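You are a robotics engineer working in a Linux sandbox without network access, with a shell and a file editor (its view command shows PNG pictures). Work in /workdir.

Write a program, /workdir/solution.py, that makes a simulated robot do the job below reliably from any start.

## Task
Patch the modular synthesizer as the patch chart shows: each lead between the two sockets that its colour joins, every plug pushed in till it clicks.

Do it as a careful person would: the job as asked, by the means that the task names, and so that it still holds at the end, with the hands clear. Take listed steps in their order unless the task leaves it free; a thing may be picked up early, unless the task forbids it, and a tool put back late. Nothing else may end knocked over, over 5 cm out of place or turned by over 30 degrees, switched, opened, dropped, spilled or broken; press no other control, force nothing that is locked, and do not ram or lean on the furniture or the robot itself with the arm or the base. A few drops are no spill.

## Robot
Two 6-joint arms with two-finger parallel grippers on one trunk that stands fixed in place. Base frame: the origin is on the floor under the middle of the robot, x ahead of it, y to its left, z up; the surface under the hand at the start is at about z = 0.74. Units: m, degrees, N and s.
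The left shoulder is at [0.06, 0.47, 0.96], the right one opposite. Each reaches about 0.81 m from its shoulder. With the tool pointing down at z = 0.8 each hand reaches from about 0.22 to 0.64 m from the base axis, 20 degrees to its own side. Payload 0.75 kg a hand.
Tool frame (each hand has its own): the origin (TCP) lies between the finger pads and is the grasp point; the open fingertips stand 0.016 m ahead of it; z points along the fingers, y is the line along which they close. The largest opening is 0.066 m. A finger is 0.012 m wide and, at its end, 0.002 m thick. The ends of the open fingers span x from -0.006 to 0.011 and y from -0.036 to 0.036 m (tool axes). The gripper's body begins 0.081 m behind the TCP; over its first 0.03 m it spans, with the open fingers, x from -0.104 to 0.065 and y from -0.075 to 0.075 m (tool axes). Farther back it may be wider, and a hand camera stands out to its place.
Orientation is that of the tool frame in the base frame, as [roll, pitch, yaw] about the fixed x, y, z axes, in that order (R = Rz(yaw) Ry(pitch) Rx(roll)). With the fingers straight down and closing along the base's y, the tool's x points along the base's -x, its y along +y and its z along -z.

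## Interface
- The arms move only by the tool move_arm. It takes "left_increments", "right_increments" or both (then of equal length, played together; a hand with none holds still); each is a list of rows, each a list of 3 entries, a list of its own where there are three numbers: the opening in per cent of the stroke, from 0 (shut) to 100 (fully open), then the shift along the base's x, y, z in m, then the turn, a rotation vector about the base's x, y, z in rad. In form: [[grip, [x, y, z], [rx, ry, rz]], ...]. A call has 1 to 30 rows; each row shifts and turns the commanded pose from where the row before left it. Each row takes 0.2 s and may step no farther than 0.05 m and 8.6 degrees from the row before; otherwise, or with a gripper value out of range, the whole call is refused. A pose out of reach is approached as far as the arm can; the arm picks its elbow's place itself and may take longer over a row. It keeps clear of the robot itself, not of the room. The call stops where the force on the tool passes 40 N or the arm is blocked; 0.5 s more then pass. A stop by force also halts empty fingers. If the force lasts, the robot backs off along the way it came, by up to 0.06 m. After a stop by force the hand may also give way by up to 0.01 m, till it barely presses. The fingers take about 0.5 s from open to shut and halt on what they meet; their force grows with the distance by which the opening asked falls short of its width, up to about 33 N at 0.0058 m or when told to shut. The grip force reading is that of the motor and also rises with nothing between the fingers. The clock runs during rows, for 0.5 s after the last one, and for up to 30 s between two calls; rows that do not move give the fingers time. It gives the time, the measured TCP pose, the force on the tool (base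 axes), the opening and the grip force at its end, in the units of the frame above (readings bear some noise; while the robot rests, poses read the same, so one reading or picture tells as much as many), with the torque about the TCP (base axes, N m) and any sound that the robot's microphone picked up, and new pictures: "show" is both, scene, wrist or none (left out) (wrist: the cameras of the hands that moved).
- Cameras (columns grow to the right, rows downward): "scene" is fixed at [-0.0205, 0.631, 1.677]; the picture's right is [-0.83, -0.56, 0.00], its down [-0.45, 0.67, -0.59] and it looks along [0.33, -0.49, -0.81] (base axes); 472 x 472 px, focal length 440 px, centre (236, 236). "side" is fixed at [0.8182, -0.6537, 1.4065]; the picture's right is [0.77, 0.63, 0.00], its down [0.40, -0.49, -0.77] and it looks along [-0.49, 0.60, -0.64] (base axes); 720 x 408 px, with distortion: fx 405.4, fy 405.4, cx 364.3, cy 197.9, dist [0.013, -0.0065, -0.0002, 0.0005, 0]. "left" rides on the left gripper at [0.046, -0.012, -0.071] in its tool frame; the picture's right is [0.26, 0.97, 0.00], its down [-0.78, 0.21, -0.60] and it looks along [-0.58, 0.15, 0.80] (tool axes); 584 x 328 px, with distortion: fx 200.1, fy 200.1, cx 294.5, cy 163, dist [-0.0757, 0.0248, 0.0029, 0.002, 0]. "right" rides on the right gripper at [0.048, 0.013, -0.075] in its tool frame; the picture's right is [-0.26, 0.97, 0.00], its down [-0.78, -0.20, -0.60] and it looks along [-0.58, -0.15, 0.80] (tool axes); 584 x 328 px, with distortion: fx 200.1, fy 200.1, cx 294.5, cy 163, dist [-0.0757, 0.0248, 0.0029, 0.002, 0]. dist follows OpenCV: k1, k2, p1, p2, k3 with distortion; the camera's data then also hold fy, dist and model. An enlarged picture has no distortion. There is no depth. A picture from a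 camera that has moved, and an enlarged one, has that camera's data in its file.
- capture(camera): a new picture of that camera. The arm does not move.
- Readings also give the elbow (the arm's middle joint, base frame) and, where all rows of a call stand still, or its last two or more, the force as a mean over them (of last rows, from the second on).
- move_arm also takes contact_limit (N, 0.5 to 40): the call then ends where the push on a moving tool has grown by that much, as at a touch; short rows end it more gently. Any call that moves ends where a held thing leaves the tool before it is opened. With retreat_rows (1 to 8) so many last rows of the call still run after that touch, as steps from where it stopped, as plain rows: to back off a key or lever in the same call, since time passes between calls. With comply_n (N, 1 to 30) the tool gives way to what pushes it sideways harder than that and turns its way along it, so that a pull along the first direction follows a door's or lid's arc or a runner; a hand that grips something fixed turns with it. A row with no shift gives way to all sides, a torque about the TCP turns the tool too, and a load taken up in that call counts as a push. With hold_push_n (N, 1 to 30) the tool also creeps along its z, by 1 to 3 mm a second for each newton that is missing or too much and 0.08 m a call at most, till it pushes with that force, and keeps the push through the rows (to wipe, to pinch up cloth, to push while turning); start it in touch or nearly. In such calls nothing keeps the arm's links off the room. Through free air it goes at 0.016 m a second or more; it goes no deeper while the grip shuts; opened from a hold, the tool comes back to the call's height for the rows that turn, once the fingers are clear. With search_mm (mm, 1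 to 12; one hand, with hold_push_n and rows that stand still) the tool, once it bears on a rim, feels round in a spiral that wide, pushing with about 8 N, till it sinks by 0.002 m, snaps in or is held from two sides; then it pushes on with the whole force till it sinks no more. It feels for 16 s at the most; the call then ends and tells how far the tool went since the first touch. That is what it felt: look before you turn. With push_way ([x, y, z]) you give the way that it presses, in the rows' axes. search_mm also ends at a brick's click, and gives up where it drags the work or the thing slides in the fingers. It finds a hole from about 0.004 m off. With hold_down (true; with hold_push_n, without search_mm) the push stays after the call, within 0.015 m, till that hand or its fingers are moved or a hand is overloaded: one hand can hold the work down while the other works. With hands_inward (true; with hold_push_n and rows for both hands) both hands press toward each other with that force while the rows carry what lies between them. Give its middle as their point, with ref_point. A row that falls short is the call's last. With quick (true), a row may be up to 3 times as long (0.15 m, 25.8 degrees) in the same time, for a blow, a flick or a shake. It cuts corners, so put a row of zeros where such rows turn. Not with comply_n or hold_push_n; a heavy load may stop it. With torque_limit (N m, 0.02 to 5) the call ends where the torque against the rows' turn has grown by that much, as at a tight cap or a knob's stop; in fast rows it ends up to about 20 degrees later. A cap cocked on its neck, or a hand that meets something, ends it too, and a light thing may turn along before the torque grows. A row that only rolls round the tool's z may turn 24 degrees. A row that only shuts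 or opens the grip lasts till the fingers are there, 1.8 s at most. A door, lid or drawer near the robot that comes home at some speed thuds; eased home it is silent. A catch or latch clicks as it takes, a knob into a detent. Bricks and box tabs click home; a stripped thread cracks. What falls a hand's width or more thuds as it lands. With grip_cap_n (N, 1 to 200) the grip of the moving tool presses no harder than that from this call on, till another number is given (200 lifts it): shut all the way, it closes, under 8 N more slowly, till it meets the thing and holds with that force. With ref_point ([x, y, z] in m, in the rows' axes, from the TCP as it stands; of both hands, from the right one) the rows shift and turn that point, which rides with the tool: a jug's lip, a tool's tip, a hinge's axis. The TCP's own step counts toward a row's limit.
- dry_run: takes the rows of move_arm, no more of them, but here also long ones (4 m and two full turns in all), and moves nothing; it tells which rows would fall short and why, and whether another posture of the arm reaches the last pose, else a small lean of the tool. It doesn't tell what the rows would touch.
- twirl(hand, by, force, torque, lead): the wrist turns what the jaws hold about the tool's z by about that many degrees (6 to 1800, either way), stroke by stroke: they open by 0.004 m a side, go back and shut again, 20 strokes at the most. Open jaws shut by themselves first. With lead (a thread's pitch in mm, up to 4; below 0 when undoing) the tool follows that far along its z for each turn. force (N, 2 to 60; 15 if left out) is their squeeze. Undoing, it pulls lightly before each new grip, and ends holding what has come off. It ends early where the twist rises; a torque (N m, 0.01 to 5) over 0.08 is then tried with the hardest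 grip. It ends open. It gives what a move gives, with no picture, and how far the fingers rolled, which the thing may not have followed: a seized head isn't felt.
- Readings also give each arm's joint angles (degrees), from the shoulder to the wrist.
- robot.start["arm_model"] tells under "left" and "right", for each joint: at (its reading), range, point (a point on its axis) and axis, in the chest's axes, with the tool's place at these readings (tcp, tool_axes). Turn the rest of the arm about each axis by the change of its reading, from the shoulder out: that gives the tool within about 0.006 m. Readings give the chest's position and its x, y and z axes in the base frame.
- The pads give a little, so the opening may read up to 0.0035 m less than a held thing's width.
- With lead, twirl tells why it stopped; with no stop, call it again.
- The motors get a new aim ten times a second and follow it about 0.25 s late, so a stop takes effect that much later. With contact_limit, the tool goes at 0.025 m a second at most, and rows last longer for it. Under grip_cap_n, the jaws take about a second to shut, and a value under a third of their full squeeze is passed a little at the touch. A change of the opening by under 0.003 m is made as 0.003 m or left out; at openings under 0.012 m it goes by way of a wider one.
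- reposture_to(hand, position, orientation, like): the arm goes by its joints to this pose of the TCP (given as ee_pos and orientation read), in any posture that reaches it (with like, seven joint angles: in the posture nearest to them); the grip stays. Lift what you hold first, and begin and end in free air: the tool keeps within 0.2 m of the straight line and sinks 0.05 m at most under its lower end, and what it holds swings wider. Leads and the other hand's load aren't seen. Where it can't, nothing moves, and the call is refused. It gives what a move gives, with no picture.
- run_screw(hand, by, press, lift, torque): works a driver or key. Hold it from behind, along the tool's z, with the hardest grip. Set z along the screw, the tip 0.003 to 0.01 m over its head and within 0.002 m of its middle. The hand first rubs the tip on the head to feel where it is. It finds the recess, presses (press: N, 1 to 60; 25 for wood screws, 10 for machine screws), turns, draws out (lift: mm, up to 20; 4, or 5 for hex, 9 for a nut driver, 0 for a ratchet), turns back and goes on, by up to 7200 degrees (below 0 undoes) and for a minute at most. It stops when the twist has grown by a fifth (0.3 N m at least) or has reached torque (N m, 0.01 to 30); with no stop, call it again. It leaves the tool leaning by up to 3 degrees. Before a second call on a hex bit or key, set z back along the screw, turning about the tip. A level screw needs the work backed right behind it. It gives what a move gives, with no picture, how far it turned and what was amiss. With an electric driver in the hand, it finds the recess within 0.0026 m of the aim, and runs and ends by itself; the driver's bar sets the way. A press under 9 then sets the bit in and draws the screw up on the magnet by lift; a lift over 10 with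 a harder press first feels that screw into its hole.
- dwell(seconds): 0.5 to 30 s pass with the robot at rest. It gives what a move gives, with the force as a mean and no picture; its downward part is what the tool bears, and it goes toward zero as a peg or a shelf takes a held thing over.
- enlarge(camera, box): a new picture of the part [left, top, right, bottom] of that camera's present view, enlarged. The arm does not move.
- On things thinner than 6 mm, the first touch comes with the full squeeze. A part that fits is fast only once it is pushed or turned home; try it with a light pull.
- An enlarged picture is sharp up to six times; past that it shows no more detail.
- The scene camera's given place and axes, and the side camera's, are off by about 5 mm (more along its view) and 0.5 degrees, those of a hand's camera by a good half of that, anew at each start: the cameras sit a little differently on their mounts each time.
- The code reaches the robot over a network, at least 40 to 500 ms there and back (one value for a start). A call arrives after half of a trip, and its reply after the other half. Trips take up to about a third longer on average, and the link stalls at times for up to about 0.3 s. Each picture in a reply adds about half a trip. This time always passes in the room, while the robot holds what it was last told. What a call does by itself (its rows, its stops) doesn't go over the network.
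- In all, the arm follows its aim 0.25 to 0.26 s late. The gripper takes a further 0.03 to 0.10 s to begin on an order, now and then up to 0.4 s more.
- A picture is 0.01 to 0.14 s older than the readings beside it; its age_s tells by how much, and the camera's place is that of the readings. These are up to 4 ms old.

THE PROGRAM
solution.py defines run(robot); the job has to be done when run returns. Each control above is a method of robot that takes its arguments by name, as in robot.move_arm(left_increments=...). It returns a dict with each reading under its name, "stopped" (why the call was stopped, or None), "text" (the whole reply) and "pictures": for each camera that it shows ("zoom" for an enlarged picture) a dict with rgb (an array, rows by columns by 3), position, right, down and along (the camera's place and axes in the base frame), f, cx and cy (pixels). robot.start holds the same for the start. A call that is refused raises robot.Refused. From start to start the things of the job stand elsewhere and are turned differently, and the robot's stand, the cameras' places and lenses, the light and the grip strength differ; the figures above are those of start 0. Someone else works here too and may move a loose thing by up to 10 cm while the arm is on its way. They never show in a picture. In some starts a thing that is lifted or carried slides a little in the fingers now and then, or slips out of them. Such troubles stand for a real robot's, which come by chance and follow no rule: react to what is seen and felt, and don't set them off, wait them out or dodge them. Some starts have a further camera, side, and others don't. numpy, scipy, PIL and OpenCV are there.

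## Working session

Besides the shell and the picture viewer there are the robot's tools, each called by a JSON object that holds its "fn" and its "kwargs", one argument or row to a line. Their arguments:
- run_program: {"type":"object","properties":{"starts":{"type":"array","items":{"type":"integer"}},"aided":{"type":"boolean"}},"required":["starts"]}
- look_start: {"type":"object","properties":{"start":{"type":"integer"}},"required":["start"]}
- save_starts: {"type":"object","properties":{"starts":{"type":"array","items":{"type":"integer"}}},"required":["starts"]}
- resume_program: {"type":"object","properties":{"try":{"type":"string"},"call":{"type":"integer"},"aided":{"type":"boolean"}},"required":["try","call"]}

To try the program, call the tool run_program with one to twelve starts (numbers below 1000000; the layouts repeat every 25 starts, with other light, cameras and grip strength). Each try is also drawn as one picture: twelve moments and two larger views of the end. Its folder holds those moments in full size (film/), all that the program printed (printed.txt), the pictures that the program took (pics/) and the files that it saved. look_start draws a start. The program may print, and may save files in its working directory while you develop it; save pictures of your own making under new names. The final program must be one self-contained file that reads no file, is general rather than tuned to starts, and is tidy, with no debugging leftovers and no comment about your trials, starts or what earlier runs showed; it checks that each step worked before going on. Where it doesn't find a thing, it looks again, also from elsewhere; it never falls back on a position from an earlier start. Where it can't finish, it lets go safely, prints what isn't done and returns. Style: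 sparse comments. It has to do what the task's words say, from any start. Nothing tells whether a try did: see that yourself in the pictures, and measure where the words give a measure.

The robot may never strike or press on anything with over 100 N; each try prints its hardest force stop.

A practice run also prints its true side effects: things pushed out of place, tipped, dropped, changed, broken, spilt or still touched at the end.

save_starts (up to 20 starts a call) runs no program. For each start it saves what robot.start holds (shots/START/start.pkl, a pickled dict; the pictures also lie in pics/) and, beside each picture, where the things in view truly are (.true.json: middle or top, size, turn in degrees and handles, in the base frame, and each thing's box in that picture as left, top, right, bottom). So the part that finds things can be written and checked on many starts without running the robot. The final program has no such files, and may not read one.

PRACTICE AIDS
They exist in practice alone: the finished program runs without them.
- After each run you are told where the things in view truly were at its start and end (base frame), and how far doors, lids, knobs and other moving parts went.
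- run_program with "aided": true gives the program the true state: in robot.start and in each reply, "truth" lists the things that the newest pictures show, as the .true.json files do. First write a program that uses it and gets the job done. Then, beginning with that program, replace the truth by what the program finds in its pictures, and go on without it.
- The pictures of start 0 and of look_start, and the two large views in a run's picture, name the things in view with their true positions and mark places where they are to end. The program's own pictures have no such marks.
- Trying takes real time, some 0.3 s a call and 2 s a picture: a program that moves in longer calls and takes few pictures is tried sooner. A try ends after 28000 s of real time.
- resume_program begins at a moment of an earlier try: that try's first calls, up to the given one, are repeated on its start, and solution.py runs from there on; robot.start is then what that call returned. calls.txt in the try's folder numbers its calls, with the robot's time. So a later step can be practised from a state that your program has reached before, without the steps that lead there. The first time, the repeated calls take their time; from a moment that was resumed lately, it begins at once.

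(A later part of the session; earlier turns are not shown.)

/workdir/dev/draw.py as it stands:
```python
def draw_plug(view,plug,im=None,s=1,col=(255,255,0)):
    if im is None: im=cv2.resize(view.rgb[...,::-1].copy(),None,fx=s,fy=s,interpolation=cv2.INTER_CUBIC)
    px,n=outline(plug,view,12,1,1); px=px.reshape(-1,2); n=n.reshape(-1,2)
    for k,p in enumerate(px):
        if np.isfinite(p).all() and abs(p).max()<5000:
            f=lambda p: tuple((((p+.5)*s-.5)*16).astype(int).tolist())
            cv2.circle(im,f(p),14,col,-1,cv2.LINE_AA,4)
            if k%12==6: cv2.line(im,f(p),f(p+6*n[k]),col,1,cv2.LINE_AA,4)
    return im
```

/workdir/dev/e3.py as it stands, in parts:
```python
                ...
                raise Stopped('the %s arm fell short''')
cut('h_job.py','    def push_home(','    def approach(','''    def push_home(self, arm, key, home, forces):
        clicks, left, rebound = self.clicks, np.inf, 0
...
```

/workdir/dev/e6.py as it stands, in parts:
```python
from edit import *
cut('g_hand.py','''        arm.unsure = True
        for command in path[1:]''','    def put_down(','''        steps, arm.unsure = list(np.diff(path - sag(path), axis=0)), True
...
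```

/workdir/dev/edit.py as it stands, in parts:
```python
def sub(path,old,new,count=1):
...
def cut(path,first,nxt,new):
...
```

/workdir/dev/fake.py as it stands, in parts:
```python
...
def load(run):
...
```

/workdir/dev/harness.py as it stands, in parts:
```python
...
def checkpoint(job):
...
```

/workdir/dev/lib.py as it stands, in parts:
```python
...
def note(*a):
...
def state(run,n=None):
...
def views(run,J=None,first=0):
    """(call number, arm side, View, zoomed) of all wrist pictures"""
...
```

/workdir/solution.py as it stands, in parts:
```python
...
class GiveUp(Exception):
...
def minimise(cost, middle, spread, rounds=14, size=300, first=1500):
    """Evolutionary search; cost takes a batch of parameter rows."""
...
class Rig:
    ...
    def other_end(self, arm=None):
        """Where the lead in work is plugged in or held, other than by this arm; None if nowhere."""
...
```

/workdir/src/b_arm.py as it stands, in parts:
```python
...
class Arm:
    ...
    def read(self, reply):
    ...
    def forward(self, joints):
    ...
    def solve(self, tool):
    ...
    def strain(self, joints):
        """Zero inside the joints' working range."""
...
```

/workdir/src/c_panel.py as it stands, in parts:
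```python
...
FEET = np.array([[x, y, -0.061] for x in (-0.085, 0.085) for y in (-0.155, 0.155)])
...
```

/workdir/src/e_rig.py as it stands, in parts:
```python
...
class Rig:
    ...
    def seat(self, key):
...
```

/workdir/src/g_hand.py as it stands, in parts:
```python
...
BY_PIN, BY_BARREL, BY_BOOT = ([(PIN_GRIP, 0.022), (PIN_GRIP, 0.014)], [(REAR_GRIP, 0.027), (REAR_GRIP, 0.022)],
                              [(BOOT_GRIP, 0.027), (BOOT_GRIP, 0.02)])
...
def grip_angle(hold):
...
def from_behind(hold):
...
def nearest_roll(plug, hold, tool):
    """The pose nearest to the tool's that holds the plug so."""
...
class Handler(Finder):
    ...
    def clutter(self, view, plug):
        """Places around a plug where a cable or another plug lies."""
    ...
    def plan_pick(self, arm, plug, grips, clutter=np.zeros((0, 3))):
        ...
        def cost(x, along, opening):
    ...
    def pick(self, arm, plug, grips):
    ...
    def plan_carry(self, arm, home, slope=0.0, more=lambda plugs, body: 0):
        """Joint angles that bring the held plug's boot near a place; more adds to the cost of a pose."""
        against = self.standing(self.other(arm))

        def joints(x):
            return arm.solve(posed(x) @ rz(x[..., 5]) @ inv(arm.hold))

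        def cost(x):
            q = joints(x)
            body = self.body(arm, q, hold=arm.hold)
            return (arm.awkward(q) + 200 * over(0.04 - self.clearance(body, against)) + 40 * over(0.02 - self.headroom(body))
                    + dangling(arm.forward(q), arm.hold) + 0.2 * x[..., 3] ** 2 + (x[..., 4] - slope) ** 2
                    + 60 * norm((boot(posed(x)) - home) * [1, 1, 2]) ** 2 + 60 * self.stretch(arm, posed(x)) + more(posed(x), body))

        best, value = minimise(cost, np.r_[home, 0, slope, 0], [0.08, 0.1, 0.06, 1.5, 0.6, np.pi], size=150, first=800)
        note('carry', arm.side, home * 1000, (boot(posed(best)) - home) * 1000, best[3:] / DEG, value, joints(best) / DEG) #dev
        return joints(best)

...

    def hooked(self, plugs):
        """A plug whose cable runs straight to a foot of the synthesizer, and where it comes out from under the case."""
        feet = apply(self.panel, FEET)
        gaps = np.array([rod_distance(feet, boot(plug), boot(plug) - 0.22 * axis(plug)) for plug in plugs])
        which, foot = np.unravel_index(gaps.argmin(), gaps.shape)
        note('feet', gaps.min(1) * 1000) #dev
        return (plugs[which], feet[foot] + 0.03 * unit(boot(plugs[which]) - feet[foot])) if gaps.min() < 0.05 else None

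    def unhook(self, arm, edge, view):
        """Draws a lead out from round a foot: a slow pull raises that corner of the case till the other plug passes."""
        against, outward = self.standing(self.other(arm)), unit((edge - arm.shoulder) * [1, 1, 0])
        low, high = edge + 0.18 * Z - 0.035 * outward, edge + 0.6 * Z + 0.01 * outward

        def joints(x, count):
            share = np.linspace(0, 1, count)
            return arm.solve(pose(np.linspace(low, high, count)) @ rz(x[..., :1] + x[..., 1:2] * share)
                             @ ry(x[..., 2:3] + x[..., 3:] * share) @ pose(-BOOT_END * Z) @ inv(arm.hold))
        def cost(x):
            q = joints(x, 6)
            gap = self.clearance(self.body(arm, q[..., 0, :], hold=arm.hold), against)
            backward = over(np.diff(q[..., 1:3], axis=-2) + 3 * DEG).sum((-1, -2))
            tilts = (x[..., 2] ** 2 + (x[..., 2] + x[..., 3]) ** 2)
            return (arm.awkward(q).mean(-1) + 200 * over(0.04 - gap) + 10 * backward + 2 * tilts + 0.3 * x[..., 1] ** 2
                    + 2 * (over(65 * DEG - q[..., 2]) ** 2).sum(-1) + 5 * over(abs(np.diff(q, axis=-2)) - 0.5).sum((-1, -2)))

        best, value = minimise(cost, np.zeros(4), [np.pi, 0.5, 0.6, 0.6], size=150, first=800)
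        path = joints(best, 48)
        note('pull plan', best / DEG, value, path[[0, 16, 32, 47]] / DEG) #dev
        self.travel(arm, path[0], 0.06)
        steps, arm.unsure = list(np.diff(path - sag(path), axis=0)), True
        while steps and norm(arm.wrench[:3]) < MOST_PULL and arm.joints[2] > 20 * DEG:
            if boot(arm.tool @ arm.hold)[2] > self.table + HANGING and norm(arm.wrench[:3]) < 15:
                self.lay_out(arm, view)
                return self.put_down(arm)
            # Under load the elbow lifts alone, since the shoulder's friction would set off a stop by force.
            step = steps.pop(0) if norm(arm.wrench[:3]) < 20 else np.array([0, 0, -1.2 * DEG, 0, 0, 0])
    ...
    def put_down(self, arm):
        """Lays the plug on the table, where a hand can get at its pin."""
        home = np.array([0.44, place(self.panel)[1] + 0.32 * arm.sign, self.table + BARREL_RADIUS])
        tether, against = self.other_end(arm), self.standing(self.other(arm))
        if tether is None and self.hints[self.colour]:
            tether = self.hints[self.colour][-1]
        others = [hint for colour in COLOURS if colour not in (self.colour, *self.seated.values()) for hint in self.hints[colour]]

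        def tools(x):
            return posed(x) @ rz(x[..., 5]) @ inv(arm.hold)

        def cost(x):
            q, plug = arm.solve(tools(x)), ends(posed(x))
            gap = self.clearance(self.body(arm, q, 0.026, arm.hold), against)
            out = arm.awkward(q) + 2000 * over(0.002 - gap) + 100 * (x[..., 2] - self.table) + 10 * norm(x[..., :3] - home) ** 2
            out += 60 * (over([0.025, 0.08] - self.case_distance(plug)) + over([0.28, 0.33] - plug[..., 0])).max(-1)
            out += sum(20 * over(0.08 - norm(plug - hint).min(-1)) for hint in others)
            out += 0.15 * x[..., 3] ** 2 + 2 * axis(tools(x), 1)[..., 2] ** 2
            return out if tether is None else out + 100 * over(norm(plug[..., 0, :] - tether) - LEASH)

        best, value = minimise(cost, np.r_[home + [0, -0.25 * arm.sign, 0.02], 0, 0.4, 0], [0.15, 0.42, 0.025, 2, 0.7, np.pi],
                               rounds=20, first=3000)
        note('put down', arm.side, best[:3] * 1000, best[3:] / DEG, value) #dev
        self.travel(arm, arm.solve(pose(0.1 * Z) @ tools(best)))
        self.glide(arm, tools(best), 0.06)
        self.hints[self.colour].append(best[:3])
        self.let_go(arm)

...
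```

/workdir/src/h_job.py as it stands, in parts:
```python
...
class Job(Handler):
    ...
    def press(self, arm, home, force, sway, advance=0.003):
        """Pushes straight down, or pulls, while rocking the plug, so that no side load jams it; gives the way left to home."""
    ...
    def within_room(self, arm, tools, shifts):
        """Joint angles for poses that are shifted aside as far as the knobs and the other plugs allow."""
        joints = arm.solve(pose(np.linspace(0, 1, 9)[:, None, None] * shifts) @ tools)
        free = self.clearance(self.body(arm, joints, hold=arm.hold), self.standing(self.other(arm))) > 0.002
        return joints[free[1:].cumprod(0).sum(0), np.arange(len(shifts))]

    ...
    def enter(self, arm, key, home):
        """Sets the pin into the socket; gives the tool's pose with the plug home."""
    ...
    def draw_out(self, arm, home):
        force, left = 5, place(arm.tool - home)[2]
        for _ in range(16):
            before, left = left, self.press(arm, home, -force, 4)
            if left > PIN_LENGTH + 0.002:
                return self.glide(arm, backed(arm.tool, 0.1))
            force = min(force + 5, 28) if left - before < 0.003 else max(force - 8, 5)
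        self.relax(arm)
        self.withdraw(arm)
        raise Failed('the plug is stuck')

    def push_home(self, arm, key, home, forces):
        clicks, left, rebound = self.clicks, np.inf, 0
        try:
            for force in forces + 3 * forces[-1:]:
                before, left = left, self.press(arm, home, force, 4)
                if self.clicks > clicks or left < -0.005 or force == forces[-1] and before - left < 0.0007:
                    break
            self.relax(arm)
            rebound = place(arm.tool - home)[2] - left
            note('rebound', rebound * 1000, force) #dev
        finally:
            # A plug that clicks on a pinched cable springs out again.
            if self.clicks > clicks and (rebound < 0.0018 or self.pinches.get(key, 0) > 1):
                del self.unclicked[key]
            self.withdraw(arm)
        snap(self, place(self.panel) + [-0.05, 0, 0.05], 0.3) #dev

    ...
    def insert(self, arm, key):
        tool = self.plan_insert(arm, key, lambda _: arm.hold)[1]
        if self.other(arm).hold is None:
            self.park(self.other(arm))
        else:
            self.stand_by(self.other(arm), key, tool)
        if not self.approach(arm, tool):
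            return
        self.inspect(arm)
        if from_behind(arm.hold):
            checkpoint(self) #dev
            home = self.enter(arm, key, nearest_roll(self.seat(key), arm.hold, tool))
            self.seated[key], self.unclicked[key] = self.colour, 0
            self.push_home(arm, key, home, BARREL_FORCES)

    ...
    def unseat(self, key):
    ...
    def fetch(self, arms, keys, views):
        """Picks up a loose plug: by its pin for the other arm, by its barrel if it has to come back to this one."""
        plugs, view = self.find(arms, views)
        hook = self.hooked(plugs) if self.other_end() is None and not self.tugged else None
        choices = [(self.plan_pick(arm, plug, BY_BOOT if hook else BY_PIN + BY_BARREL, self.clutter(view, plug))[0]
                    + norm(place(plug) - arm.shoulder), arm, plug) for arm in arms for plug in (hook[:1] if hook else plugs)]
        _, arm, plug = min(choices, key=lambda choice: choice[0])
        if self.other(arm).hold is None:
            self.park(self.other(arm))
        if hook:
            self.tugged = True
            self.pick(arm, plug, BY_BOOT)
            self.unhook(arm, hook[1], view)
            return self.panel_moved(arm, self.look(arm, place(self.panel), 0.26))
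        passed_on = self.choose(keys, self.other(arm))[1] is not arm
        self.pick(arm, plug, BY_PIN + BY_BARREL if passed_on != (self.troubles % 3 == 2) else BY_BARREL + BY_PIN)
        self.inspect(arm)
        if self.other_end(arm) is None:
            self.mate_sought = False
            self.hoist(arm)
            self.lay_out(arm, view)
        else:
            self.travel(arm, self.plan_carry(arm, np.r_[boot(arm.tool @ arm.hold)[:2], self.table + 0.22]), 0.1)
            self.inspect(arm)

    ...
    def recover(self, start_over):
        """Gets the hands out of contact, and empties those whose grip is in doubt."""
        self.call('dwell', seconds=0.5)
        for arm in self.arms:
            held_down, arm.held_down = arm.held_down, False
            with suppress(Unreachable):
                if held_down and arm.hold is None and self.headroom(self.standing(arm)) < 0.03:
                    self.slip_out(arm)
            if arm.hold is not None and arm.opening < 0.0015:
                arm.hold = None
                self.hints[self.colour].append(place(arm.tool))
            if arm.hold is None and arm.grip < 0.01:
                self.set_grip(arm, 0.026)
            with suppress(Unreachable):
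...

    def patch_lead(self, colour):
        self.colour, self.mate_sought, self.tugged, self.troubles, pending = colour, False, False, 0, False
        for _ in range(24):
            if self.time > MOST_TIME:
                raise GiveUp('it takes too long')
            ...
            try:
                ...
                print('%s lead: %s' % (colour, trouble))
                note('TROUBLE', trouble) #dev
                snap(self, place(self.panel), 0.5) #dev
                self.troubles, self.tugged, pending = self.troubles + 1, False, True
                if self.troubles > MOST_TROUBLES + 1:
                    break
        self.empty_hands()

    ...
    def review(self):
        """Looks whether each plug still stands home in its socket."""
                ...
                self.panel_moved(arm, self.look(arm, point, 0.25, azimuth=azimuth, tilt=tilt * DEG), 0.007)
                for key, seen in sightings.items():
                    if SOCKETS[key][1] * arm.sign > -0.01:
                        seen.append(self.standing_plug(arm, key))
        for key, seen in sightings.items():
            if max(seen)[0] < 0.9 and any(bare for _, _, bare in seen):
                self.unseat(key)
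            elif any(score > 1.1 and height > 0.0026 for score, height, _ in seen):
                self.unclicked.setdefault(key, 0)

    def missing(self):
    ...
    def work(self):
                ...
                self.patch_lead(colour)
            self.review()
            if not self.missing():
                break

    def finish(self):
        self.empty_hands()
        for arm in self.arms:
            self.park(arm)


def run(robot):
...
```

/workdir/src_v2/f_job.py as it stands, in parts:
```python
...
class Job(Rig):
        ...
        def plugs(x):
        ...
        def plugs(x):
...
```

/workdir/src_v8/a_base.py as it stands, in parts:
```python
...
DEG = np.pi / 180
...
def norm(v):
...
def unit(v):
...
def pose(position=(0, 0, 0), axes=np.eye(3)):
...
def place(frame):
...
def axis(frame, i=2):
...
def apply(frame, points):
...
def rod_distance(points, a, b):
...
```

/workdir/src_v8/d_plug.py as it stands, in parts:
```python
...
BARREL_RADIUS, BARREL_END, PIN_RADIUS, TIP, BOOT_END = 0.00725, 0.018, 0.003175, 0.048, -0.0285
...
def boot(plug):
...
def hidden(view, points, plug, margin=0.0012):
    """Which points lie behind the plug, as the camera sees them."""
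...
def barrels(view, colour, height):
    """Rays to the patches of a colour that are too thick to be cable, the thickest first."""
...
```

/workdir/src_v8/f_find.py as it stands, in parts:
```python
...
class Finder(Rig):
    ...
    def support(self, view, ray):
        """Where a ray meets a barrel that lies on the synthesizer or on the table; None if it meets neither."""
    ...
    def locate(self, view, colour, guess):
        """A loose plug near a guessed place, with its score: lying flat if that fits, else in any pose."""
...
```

```bash
cd /workdir/dev; cat > r2.py <<'E'
from lib import *
for run,n in (('032_start151',63),('032_start173',101)):
    J=state(run,n); a=J.left; st,L=load(run)
    print(run,'offset',a.offset/DEG,'hold angle',grip_angle(a.hold)/DEG,'cmd',a.command/DEG)
    tool=a.forward(a.command)
    for i in range(n+1,n+3):
        name,k,r=L[i-1]
        out=[]
        for g,s,t in k['left_increments']:
            tool=pose(place(tool)+s,Rotation.from_rotvec(t).as_matrix()@tool[:3,:3]); out.append(a.solve(tool)[1:3]/DEG)
        print(i,np.array(out).T.round(1),r['left_joint angles'],r['text'].split('\n')[0][:200])
print(st['arm_model']['left']['range'])
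E
export OMP_NUM_THREADS=1; python3 r2.py
```

```text
032_start151 offset [-0.23  0.16 -0.06  1.63 -0.58 -0.05] hold angle 37.720819476750385 cmd [-48.58  48.8   45.47  -1.5   45.81   1.02]
64 [[50.4 49.3 47.8 48.9 50.7 53.2 55.8 57.3 56.4 54.3 52.2 52.3 53.8 56.1 58.9 61.5 62.6 60.5 58.  56.5 57.4 59.2 62.1 65.5 68.3 67.8 64.9 62.2 61.6 63. ]
 [44.1 45.8 49.1 48.3 45.7 41.5 37.2 34.7 36.1 40.3 44.7 45.4 43.8 40.  35.1 30.6 29.  32.2 37.6 41.1 40.6 37.9 32.7 26.6 21.6 22.5 27.9 33.8 35.8 34.3]] [48.8, 53.8, 0.0, 45.7, 2.1, 43.6, -1.4] time: 175.3
65 [[65.7 69.6 74.7 78.3 75.1 69.7 66.  65.4 67.  70.6 76.3 80.6 76.2 70.  70.8 70.8]
 [29.6 22.4 12.7  6.  11.6 22.2 29.7 31.2 28.9 21.8 10.3  4.8  9.4 21.8 21.4 21.4]] [48.3, 70.7, 0.0, 15.1, 2.4, 59.5, -1.6] time: 178.6
032_start173 offset [-0.71 -0.02  0.29  2.16 -1.48 -0.67] hold angle 36.10833863585291 cmd [-49.24  47.53  51.97  -2.01  37.83   2.96]
102 [[47.3 45.9 46.3 47.8 50.  52.4 54.5 55.3 53.5 51.8 50.9 52.1 54.  56.7 59.5 61.7 61.3 59.3 57.3 57.2 58.7 61.3 64.8 68.7 71.1 69.4 66.2 64.  64.8 67.1]
 [51.3 53.9 54.1 52.2 48.6 44.5 40.9 39.8 42.4 46.2 48.4 47.2 44.4 39.7 34.7 30.9 31.4 35.2 39.5 40.4 38.6 34.  27.7 20.4 16.2 18.6 25.5 30.2 29.6 26.1]] [49.7, 56.6, 0.0, 38.6, 2.8, 49.1, -2.9] time: 252.5
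103 [[71.6 78.5 80.4 80.5 80.5 80.5 79.4 73.4 69.8 71.2 76.6 80.2 80.4 80.5 80.4 80.4 80.3 80.1 80.5 80.5]
 [17.6  5.2  5.1  5.   4.9  5.   5.2 14.  21.3 19.9  9.1  5.   5.1  5.   5.1  5.2  5.3  4.9  5.   5. ]] [49.8, 69.6, 0.0, 14.9, 2.6, 61.2, -2.2] time: 253.7
[[-175.0, 175.0], [-104.0, 70.0], [0.0, 0.0], [2.0, 178.0], [-175.0, 175.0], [-105.0, 126.0], [-175.0, 175.0]]
```

```bash
cd /workdir/dev; cat > r3.py <<'E'
from lib import *
for run,n,col in (('032_start154',373,'orange'),('032_start156',28,'blue'),('032_start157',118,'red'),('032_start151',123,'red'),('032_start153',115,'red'),('032_start153',459,'orange')):
    J=state(run,n); J.colour=col
    v=[v for i,s,v,z in views(run,J,n) if i==n][0]
    J=state(run,n); J.colour=col
    found=[]
    for ray in barrels(v,col,J.table+BARREL_RADIUS)[:4]:
        p=J.support(v,ray)
        if p is None or any(hidden(v,p,q,0.004) for q in found): continue
        q,s=J.locate(v,col,p)
        if s>0.7: found.append(q)
    feet=apply(J.panel,FEET)
    for q in found:
        g=rod_distance(feet,boot(q),boot(q)-0.22*axis(q))
        print(run[-3:],(place(q)*1000).round(),'gap',(g.min()*1000).round(),'side',np.sign(np.cross(axis(q),feet[g.argmin()]-boot(q))[2]),[round(J.plan_pick(a,q,BY_BOOT,J.clutter(v,q))[0]+norm(place(q)-a.shoulder),2) for a in J.arms])
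E
export OMP_NUM_THREADS=1; python3 r3.py
```

```text
154 [626.  34. 748.] gap 14.0 side 1.0 [np.float64(3.41), np.float64(27.58)]
154 [632.  78. 748.] gap 38.0 side -1.0 [np.float64(1.13), np.float64(32.65)]
156 [ 591. -161.  747.] gap 7.0 side 1.0 [np.float64(32.43), np.float64(0.88)]
157 [ 672. -288.  747.] gap 9.0 side -1.0 [np.float64(115.9), np.float64(0.91)]
157 [ 693. -249.  747.] gap 50.0 side -1.0 [np.float64(108.37), np.float64(1.08)]
151 [ 615. -288.  746.] gap 46.0 side 1.0 [np.float64(103.24), np.float64(0.81)]
151 [ 614. -332.  746.] gap 90.0 side 1.0 [np.float64(119.88), np.float64(0.78)]
153 [ 478. -302.  747.] gap 39.0 side 1.0 [np.float64(73.6), np.float64(0.65)]
153 [ 467. -345.  747.] gap 75.0 side 1.0 [np.float64(88.43), np.float64(0.63)]
153 [468. 127. 747.] gap 25.0 side -1.0 [np.float64(4.16), np.float64(44.11)]
```

```bash
cd /workdir; rm -rf src_v9; cp -r src src_v9; cd dev; cat > e.py <<'E'
from edit import *
G,H='g_hand.py','h_job.py'
sub(G,'''        """A plug whose cable runs straight to a foot of the synthesizer, and where it comes out from under the case."""
        feet = apply(self.panel, FEET)
        gaps = np.array([rod_distance(feet, boot(plug), boot(plug) - 0.22 * axis(plug)) for plug in plugs])
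        which, foot = np.unravel_index(gaps.argmin(), gaps.shape)
        note('feet', gaps.min(1) * 1000) #dev
        return (plugs[which], feet[foot] + 0.03 * unit(boot(plugs[which]) - feet[foot])) if gaps.min() < 0.05 else None
''','''        """The synthesizer's foot that a cable runs straight to, if any, and how near each plug's cable passes it."""
        feet = apply(self.panel, FEET)
        gaps = np.array([rod_distance(feet, boot(plug), boot(plug) - 0.22 * axis(plug)) for plug in plugs])
        foot = gaps.min(0).argmin()
        note('feet', gaps.min(1) * 1000) #dev
        return (feet[foot], gaps[:, foot]) if gaps.min() < 0.035 else None
''')
sub(H,'''        choices = [(self.plan_pick(arm, plug, BY_BOOT if hook else BY_PIN + BY_BARREL, self.clutter(view, plug))[0]
                    + norm(place(plug) - arm.shoulder), arm, plug) for arm in arms for plug in (hook[:1] if hook else plugs)]
''','''        grips, (foot, gaps) = (BY_BOOT, hook) if hook else (BY_PIN + BY_BARREL, (None, [0, 0]))
        choices = [(self.plan_pick(arm, plug, grips, self.clutter(view, plug))[0] + norm(place(plug) - arm.shoulder) + 25 * gap,
                    arm, plug) for arm in arms for plug, gap in zip(plugs, gaps)]
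''')
sub(H,'''            self.pick(arm, plug, BY_BOOT)
            self.unhook(arm, hook[1], view)
''','''            self.pick(arm, plug, grips)
            self.unhook(arm, foot + 0.03 * unit(boot(plug) - foot), view)
''')
sub(H,'''as far as the knobs and the other plugs allow."""''','''as far as the arm's reach, the knobs and the plugs allow."""''')
sub(H,'''        return joints[free[1:].cumprod(0)''','''        free &= arm.strain(joints) < arm.strain(joints[0]) + 0.5 * DEG
        return joints[free[1:].cumprod(0)''')
sub(H,'''        for _ in range(16):
            before, left = left, self.press(arm, home, -force, 4)''','''        for _ in range(24):
            before, left = left, self.press(arm, home, -force, 4)''')
sub(H,'rebound < 0.0018','rebound < 0.0015')
sub(H,'''        if from_behind(arm.hold):
            checkpoint(self) #dev
            home = self.enter(arm, key, nearest_roll(self.seat(key), arm.hold, tool))
''','''        home = nearest_roll(self.seat(key), arm.hold, tool)
        if from_behind(arm.hold) and arm.strain(arm.solve(home)) < arm.strain(arm.solve(tool)) + 2 * DEG:
            checkpoint(self) #dev
            home = self.enter(arm, key, home)
''')
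sub(H,"if held_down and arm.hold is None and self.headroom","if held_down and arm.grip > 0 and self.headroom")
sub(H,'''        for key, seen in sightings.items():
            if max(seen)[0] < 0.9 and any(bare for _, _, bare in seen):
                self.unseat(key)
            elif any(score > 1.1 and height > 0.0026 for score, height, _ in seen):
''','''        for key, seen in sightings.items():
            # Only the lower of an arm's two views tells the height well.
            score, height, _ = max(seen[::2])
            if max(seen)[0] < 0.9 and any(bare for _, _, bare in seen):
                self.unseat(key)
            elif score > 1.1 and height > 0.0026:
''')
E
python3 e.py; grep -n "score, height, _" -B3 -A5 ../src/h_job.py | head -30; cat edit.py; grep -n "stands" ../runs/028_start140/notes.txt | tail -30 | cut -c1-80
```

```text
393-                        seen.append(self.standing_plug(arm, key))
394-        for key, seen in sightings.items():
395-            # Only the lower of an arm's two views tells the height well.
396:            score, height, _ = max(seen[::2])
397-            if max(seen)[0] < 0.9 and any(bare for _, _, bare in seen):
398-                self.unseat(key)
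399-            elif score > 1.1 and height > 0.0026:
400-                self.unclicked.setdefault(key, 0)
401-
def sub(path,old,new,count=1):
    p='/workdir/src/'+path.split('/')[-1]; s=open(p).read()
    assert s.count(old)>=1,('missing',old[:60]); assert count==0 or s.count(old)==count,('ambiguous',old[:60],s.count(old))
    open(p,'w').write(s.replace(old,new))
def cut(path,first,nxt,new):
    p='/workdir/src/'+path.split('/')[-1]; s=open(p).read(); assert s.count(first)==1,('first',first,s.count(first))
    a=s.index(first); b=s.index(nxt,a+1) if nxt else len(s); open(p,'w').write(s[:a]+new+s[b:])
476:[314 675s] stands (3, 0) [ 0.88  0.27 -5.6 ] 1.57 False
812:[548 1166s] stands (2, 0) [-0.45  0.3  -0.91] 1.48 False
813:[549 1166s] stands (1, 2) [-0.44  0.26 -0.63] 1.63 False
814:[550 1166s] stands (1, 0) [-0.13  0.3  -1.32] 1.60 False
815:[551 1166s] stands (0, 0) [-0.35  0.34 -1.83] 1.61 False
816:[552 1166s] stands (0, 1) [-0.13  0.58 -1.85] 1.59 False
817:[553 1166s] stands (2, 2) [-0.81  0.12 -1.39] 1.42 False
821:[557 1178s] stands (3, 0) [-0.44 -1.41 -4.35] 1.75 False
822:[558 1178s] stands (4, 0) [-0.1 -1.7 -1.7] 1.35 False
823:[559 1178s] stands (3, 1) [-0.62 -1.43 -1.17] 1.61 False
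824:[560 1178s] stands (4, 1) [-0.07 -1.19 -1.47] 1.52 False
826:[562 1182s] stands (3, 0) [ 0.25  0.16 -3.09] 1.19 False
```

```bash
cd /workdir/dev; cat > e.py <<'E'
from edit import *
G,H='g_hand.py','h_job.py'
cut(G,'    def hooked(self','    def unhook(','''    def nearest_foot(self, plugs):
        """The synthesizer's foot that a lead is likeliest to lie round, and how near each plug's cable passes it."""
        feet = apply(self.panel, FEET)
        gaps = np.array([rod_distance(feet, boot(plug), boot(plug) - 0.22 * axis(plug)) for plug in plugs])
        note('feet', gaps.min(1) * 1000) #dev
        return feet[gaps.min(0).argmin()], gaps[:, gaps.min(0).argmin()]

''')
cut(H,'        hook = self.hooked(plugs)','        _, arm, plug = min(choices','''        foot, gaps = self.nearest_foot(plugs)
        hooked = gaps.min() < 0.035 and self.other_end() is None and not self.tugged
        grips = BY_BOOT if hooked else BY_PIN + BY_BARREL
        choices = [(self.plan_pick(arm, plug, grips, self.clutter(view, plug))[0] + norm(place(plug) - arm.shoulder)
                    + 25 * gap * hooked, arm, plug) for arm in arms for plug, gap in zip(plugs, gaps)]
''')
sub(H,'        if hook:\n','        if hooked:\n')
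sub(H,'''                note('TROUBLE', trouble) #dev
        for _ in range(3):
            for colour in sorted(''','''                note('TROUBLE', trouble) #dev
        else:
            raise GiveUp('the panel or the chart was not made out')
        for _ in range(3):
            for colour in sorted(''')
sub(H,'''            self.review()
            if not self.missing():
                break
''','''            try:
                self.review()
            except Failed as trouble:
                print('Last look: %s.' % trouble)
                note('TROUBLE', trouble) #dev
                self.recover(False)
                continue
            if not self.missing():
                break
''')
sub(G,"best, value = minimise(cost, np.r_[home, 0, slope, 0], [0.08, 0.1, 0.06, 1.5, 0.6, np.pi], size=150, first=800)","best = minimise(cost, np.r_[home, 0, slope, 0], [0.08, 0.1, 0.06, 1.5, 0.6, np.pi], size=150, first=800)[0]")
sub(G,"best[3:] / DEG, value, joints(best) / DEG) #dev","best[3:] / DEG, cost(best[None])[0], joints(best) / DEG) #dev")
sub(G,'''        best, value = minimise(cost, np.zeros(4), [np.pi, 0.5, 0.6, 0.6], size=150, first=800)
        path = joints(best, 48)
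        note('pull plan', best / DEG, value, path''','''        path = joints(minimise(cost, np.zeros(4), [np.pi, 0.5, 0.6, 0.6], size=150, first=800)[0], 48)
        note('pull plan', path''')
sub(G,'''        best, value = minimise(cost, np.r_[home + [0, -0.25 * arm.sign, 0.02], 0, 0.4, 0], [0.15, 0.42, 0.025, 2, 0.7, np.pi],
                               rounds=20, first=3000)''','''        best = minimise(cost, np.r_[home + [0, -0.25 * arm.sign, 0.02], 0, 0.4, 0], [0.15, 0.42, 0.025, 2, 0.7, np.pi],
                        rounds=20, first=3000)[0]''')
sub(G,"best[:3] * 1000, best[3:] / DEG, value) #dev","best[:3] * 1000, best[3:] / DEG, cost(best[None])[0]) #dev")
E
python3 e.py; cd ..; python3 dev/build.py; python3 dev/unused.py; awk 'length>124 {print FILENAME":"NR": "length": "$0}' solution.py | cut -c13-170
```

```text
1942 lines
1942 136 47 7
[]
378: 127:         fit = least_squares(lambda x: np.r_[weight * (x[2] + way[:, :2] @ x[:2] - edge), radius + x[2] - RING_RADIUS] / 0.0002,
610: 126:     """Pixels along the barrel's outline in four runs, then, with pin_girth, five runs for pin and boot; and their normals."""
670: 125:         spots = self.view.project(apply(plugs, np.outer([-0.011, 0, 0.011, -0.032, -0.036, 0.032, 0.036, -0.025, 0.025], Z)))
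712: 127:     values = minimise(lambda x: 0.1 * ((x / spread) ** 2).sum(-1) - picture.score(model(x)), np.zeros(5), spread, rounds=16)[0]
790: 127:         self.clicks += any('snap' in line or 'click' in line for line in reply['text'].split('\n') if line.startswith('heard'))
816: 129:         return box_distance(local, np.array([-0.2, -CHART_HALF_WIDTH, -0.25]), np.array([CHART_HEIGHT, CHART_HALF_WIDTH, 0.003]))
963: 130:             return (30 * arm.strain(q) + 300 * over(0.025 - self.clearance(body, against)) + 50 * over(0.02 - self.headroom(body))
1010: 127:                                            (self.right, 0.45, 45, -0.15), (self.left, 0.33, 30, 0), (self.right, 0.33, 15, 0)):
1063: 128:           (0, 0.19, 0, 30, 0), (0.05, 0.2, -25, 20, 90), (0, 0.21, -10, 35, 140), (0, 0.38, 0, 30, 20), (0.05, 0.25, 15, 15, 0),
1112: 133:         higher, _ = fit_plug(view, self.colour, lambda x: pose(x[..., :1] * ray / ray[2]) @ near(plug)(x[..., :5] * [0, 1, 1, 1, 1]),
1138: 126:         for colour in [each for each in COLOURS if not self.hints[each] and each not in (self.colour, *self.seated.values())]:
1321: 128:         self.hints[self.colour] = [hint for hint in self.hints[self.colour] if norm(hint - place(plug)) > 0.02] or [place(plug)]
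1367: 125:             return (arm.awkward(q) + 200 * over(0.04 - self.clearance(body, against)) + 40 * over(0.02 - self.headroom(body))
1369: 132:                     + 60 * norm((boot(posed(x)) - home) * [1, 1, 2]) ** 2 + 60 * self.stretch(arm, posed(x)) + more(posed(x), body))
1380: 130:         cost = (30 * litter + 100 * (norm(way) - 0.3) ** 2 + 30 * (points[..., 0] - 0.43) ** 2 + 10 * (arm.sign * way[..., 1] < 0)
1393: 132:         self.travel(arm, self.plan_carry(arm, np.r_[max(middle[0], 0.38), middle[1], self.table + HANGING + 0.04], -70 * DEG), 0.09)
1418: 125:                     + 2 * (over(65 * DEG - q[..., 2]) ** 2).sum(-1) + 5 * over(abs(np.diff(q, axis=-2)) - 0.5).sum((-1, -2)))
1439: 130:         others = [hint for colour in COLOURS if colour not in (self.colour, *self.seated.values()) for hint in self.hints[colour]]
1447: 128:             out = arm.awkward(q) + 2000 * over(0.002 - gap) + 100 * (x[..., 2] - self.table) + 10 * norm(x[..., :3] - home) ** 2
1482: 135:                                [0.06, 0.08, 0.04, 1, 0.4, np.pi, 0.5 if from_behind(hold) else np.pi], rounds=18, size=150, first=1000)
1501: 132:         seen, score = fit_plug(self.zoom(taker, ends(plug), 0.02), self.colour, near(plug), [0.005, 0.005, 0.005, 0.08, 0.08], True)
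1553: 136:         others = np.array([place(self.seat(each)) + z * Z for each in self.seated if each != key for z in (0, 0.02, 0.04)] + [Z]) - ring
1580: 125:         """The tool's pose with its plug home in the socket, from a picture of both; also the ring's pose and the picture."""
1590: 127:         """Pushes straight down, or pulls, while rocking the plug, so that no side load jams it; gives the way left to home."""
1724: 127:         plug, score = fit_plug(view, self.seated[key], near(seat @ pose(-0.008 * Z)), [0.0005, 0.0005, 0.03, 0.02, 0.02], True)
1822: 128:         side, lead = unit(axis(arm.tool, 1) * [1, 1, 0]), np.mean([place(self.seat(key)) for key in self.patch[self.colour]], 0)
1903: 134:         return [colour for colour, keys in self.patch.items() if any(key not in self.seated or key in self.unclicked for key in keys)]
```

```bash
cd /workdir/dev; cat > wrap.py <<'E'
import tokenize,io,glob,ast,sys
LIM=120
for f in sorted(glob.glob('/workdir/src/[a-z]_*.py')):
    s=open(f).read(); before=ast.dump(ast.parse(s)); skip=set()
    while True:
        L=s.split('\n'); long=[i for i,l in enumerate(L) if len(l)>LIM and not l.endswith('#dev') and l not in skip]
        if not long: break
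        i=long[0]; stack=[]; cands=[]; prev=None
        for t in tokenize.generate_tokens(io.StringIO(s).readline):
            if t.start[0]>i+1: break
            if t.start[0]==i+1 and stack and prev is not None and prev.end[0]==i+1:
                kind=None
                if prev.string==',': kind=0.5
                elif t.string=='for': kind=0
                elif t.string in('if','or','and'): kind=0.2
                elif t.string in('+','-') and t.start[1]>prev.end[1] and prev.string not in(',','=','*','(','['): kind=0.6
                elif t.string in('@','/'): kind=0.8
                if kind is not None:
                    col=stack[-1][1]+1
                    if prev.end[1]<=LIM and col+len(L[i])-t.start[1]<=LIM and prev.end[1]-col>8 and len(L[i])-t.start[1]>6:
                        cands.append((len(stack)+kind+abs(t.start[1]-95)/150,prev.end[1],t.start[1],col))
            if t.type==tokenize.OP and t.string in'([{': stack.append(t.start)
            if t.type==tokenize.OP and t.string in')]}': stack.pop()
            prev=t
        if not cands: skip.add(L[i]); print('MANUAL',f[-10:],L[i]); continue
        _,a,b,col=min(cands); L[i:i+1]=[L[i][:a],' '*col+L[i][b:]]; s='\n'.join(L)
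    assert ast.dump(ast.parse(s))==before
    open(f,'w').write(s)
E
rm -rf ../src_tmp; cp -r ../src ../src_tmp; python3 wrap.py; diff -r ../src_tmp ../src | grep '^>' | cut -c3-
```

```text
MANUAL c_panel.py     """The panel's pose at which a picture agrees best with its known lettering, and how much better than at any other."""
MANUAL /d_plug.py # Each colour's chroma, where it begins on the way there from the table's, and its least brightness unless fingers shade it.
MANUAL /d_plug.py     """Pixels along the barrel's outline in four runs, then, with pin_girth, five runs for pin and boot; and their normals."""
MANUAL c/e_rig.py         """Distance from points to the table, the synthesizer with its knobs and plugs, the chart and the robot's stand."""
MANUAL /g_hand.py     """A plug's pose in the tool's frame: its angle to the fingers, where on it they close, and where in them it lies."""
MANUAL c/h_job.py         # The sockets whose plugs have not clicked, with the further pushes that they got, and how often each was drawn out.
MANUAL c/h_job.py         """The tool's pose with its plug home in the socket, from a picture of both; also the ring's pose and the picture."""
MANUAL c/h_job.py         """Pushes straight down, or pulls, while rocking the plug, so that no side load jams it; gives the way left to home."""
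MANUAL c/h_job.py         """Goes to a pose in circles, so that cables slip off the barrel's shoulder and are not dragged down to the ring."""
MANUAL c/h_job.py         """The error in the place of a tip that rests on the ring, which tells its distance better than a picture does."""
MANUAL c/h_job.py         """Draws an empty hand sideways out of a cable's loop: first away from the lead in work, next time the other way."""
        self.wrench = np.r_[reply.get(self.side + '_mean force', reply[self.side + '_force']),
                            reply[self.side + '_torque']]
        share = over(fall - 0.4 * fall.max(1, keepdims=True)) * (abs(across - across[fall.argmax(1),
                                                                                     None]) < 0.0008) + 1e-9
        weight = np.clip((values[:, :16].max(1) - values[:, 17:].min(1)) / 60, 0,
                         1) * ~hidden(view, points[:, 16], plug)
        fit = least_squares(lambda x: np.r_[weight * (x[2] + way[:, :2] @ x[:2] - edge), radius + x[2] - RING_RADIUS]
                            / 0.0002,
        fit = least_squares(lambda x: np.r_[np.nan_to_num(view.project(rings, camera @ nudge(x))
                                                          - pixels).ravel() / 0.2,
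CHART_SPOTS = (CHART_DOTS[:, None]
               + 0.017 * vec([0, 0.75, 0.75, -0.3, -0.3], [0, 0.75, -0.75, 1, -1], 0)).reshape(-1, 3)
    colours = sample(blur(view.rgb, 0.0018 * scale),
                     view.project(apply(chart, CHART_SPOTS))).reshape(-1, 5, 3)[:len(RINGS)]
        return run(z, radius,
                   np.where(seen, graze(radius) + t * 2 * (np.pi - graze(radius)), graze(radius) * (1 - 2 * t)))
        contrast = (sample(self.soft, pixels - reach) - sample(self.soft, pixels + reach)).mean(-1) @ [0.3, 0.3,
                                                                                                       0.2, 0.2]
        spots = self.view.project(apply(plugs, np.outer([-0.011, 0, 0.011, -0.032, -0.036, 0.032,
                                                         0.036, -0.025, 0.025], Z)))
    values = minimise(lambda x: 0.1 * ((x / spread) ** 2).sum(-1) - picture.score(model(x)),
                      np.zeros(5), spread, rounds=16)[0]
        self.clicks += any('snap' in line or 'click' in line
                           for line in reply['text'].split('\n') if line.startswith('heard'))
        return box_distance(local, np.array([-0.2, -CHART_HALF_WIDTH, -0.25]),
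                            np.array([CHART_HEIGHT, CHART_HALF_WIDTH, 0.003]))
            return (30 * arm.strain(q) + 300 * over(0.025 - self.clearance(body, against))
                    + 50 * over(0.02 - self.headroom(body))
        for arm, distance, tilt, aside in ((self.left, 0.5, 45, 0), (self.right, 0.42, 35, 0),
                                           (self.left, 0.38, 25, 0.15),
                                           (self.right, 0.45, 45, -0.15), (self.left, 0.33, 30, 0),
                                           (self.right, 0.33, 15, 0)):
          (0, 0.19, 0, 30, 0), (0.05, 0.2, -25, 20, 90), (0, 0.21, -10, 35, 140), (0, 0.38, 0, 30, 20),
          (0.05, 0.25, 15, 15, 0),
        return box_distance((points - place(self.panel)) @ self.panel[:3, :3] * [1, 1, 0] - 0.03 * Z,
                            CASE_LOW, CASE_HIGH)
        top, low = (eye + ray * (height + BARREL_RADIUS - eye[2]) / ray[2]
                    for height in (place(self.panel)[2], self.table))
        higher, _ = fit_plug(view, self.colour,
                             lambda x: pose(x[..., :1] * ray / ray[2]) @ near(plug)(x[..., :5] * [0, 1, 1, 1, 1]),
            if point is None or len(found + known) > 1 or any(hidden(view, point, plug, 0.004)
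                                                              for plug in known + found):
        for colour in [each for each in COLOURS if not self.hints[each]
                       and each not in (self.colour, *self.seated.values())]:
        self.hints[self.colour] = [hint for hint in self.hints[self.colour]
                                   if norm(hint - place(plug)) > 0.02] or [place(plug)]
            return (arm.awkward(q) + 200 * over(0.04 - self.clearance(body, against))
                    + 40 * over(0.02 - self.headroom(body))
                    + 60 * norm((boot(posed(x)) - home) * [1, 1, 2]) ** 2 + 60 * self.stretch(arm, posed(x))
                    + more(posed(x), body))
        cost = (30 * litter + 100 * (norm(way) - 0.3) ** 2 + 30 * (points[..., 0] - 0.43) ** 2
                + 10 * (arm.sign * way[..., 1] < 0)
        self.travel(arm, self.plan_carry(arm, np.r_[max(middle[0], 0.38), middle[1], self.table + HANGING + 0.04],
                                         -70 * DEG), 0.09)
                    + 2 * (over(65 * DEG - q[..., 2]) ** 2).sum(-1)
                    + 5 * over(abs(np.diff(q, axis=-2)) - 0.5).sum((-1, -2)))
        others = [hint for colour in COLOURS if colour not in (self.colour, *self.seated.values())
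                  for hint in self.hints[colour]]
            out = arm.awkward(q) + 2000 * over(0.002 - gap) + 100 * (x[..., 2]
                                                                     - self.table) + 10 * norm(x[..., :3] - home) ** 2
                               [0.06, 0.08, 0.04, 1, 0.4, np.pi, 0.5 if from_behind(hold) else np.pi],
                               rounds=18, size=150, first=1000)
        seen, score = fit_plug(self.zoom(taker, ends(plug), 0.02), self.colour, near(plug),
                               [0.005, 0.005, 0.005, 0.08, 0.08], True)
        others = np.array([place(self.seat(each)) + z * Z for each in self.seated if each != key
                           for z in (0, 0.02, 0.04)] + [Z]) - ring
        plug, score = fit_plug(view, self.seated[key], near(seat @ pose(-0.008 * Z)),
                               [0.0005, 0.0005, 0.03, 0.02, 0.02], True)
        side, lead = unit(axis(arm.tool, 1) * [1, 1, 0]), np.mean([place(self.seat(key))
                                                                   for key in self.patch[self.colour]], 0)
        return [colour for colour, keys in self.patch.items()
                if any(key not in self.seated or key in self.unclicked for key in keys)]
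```

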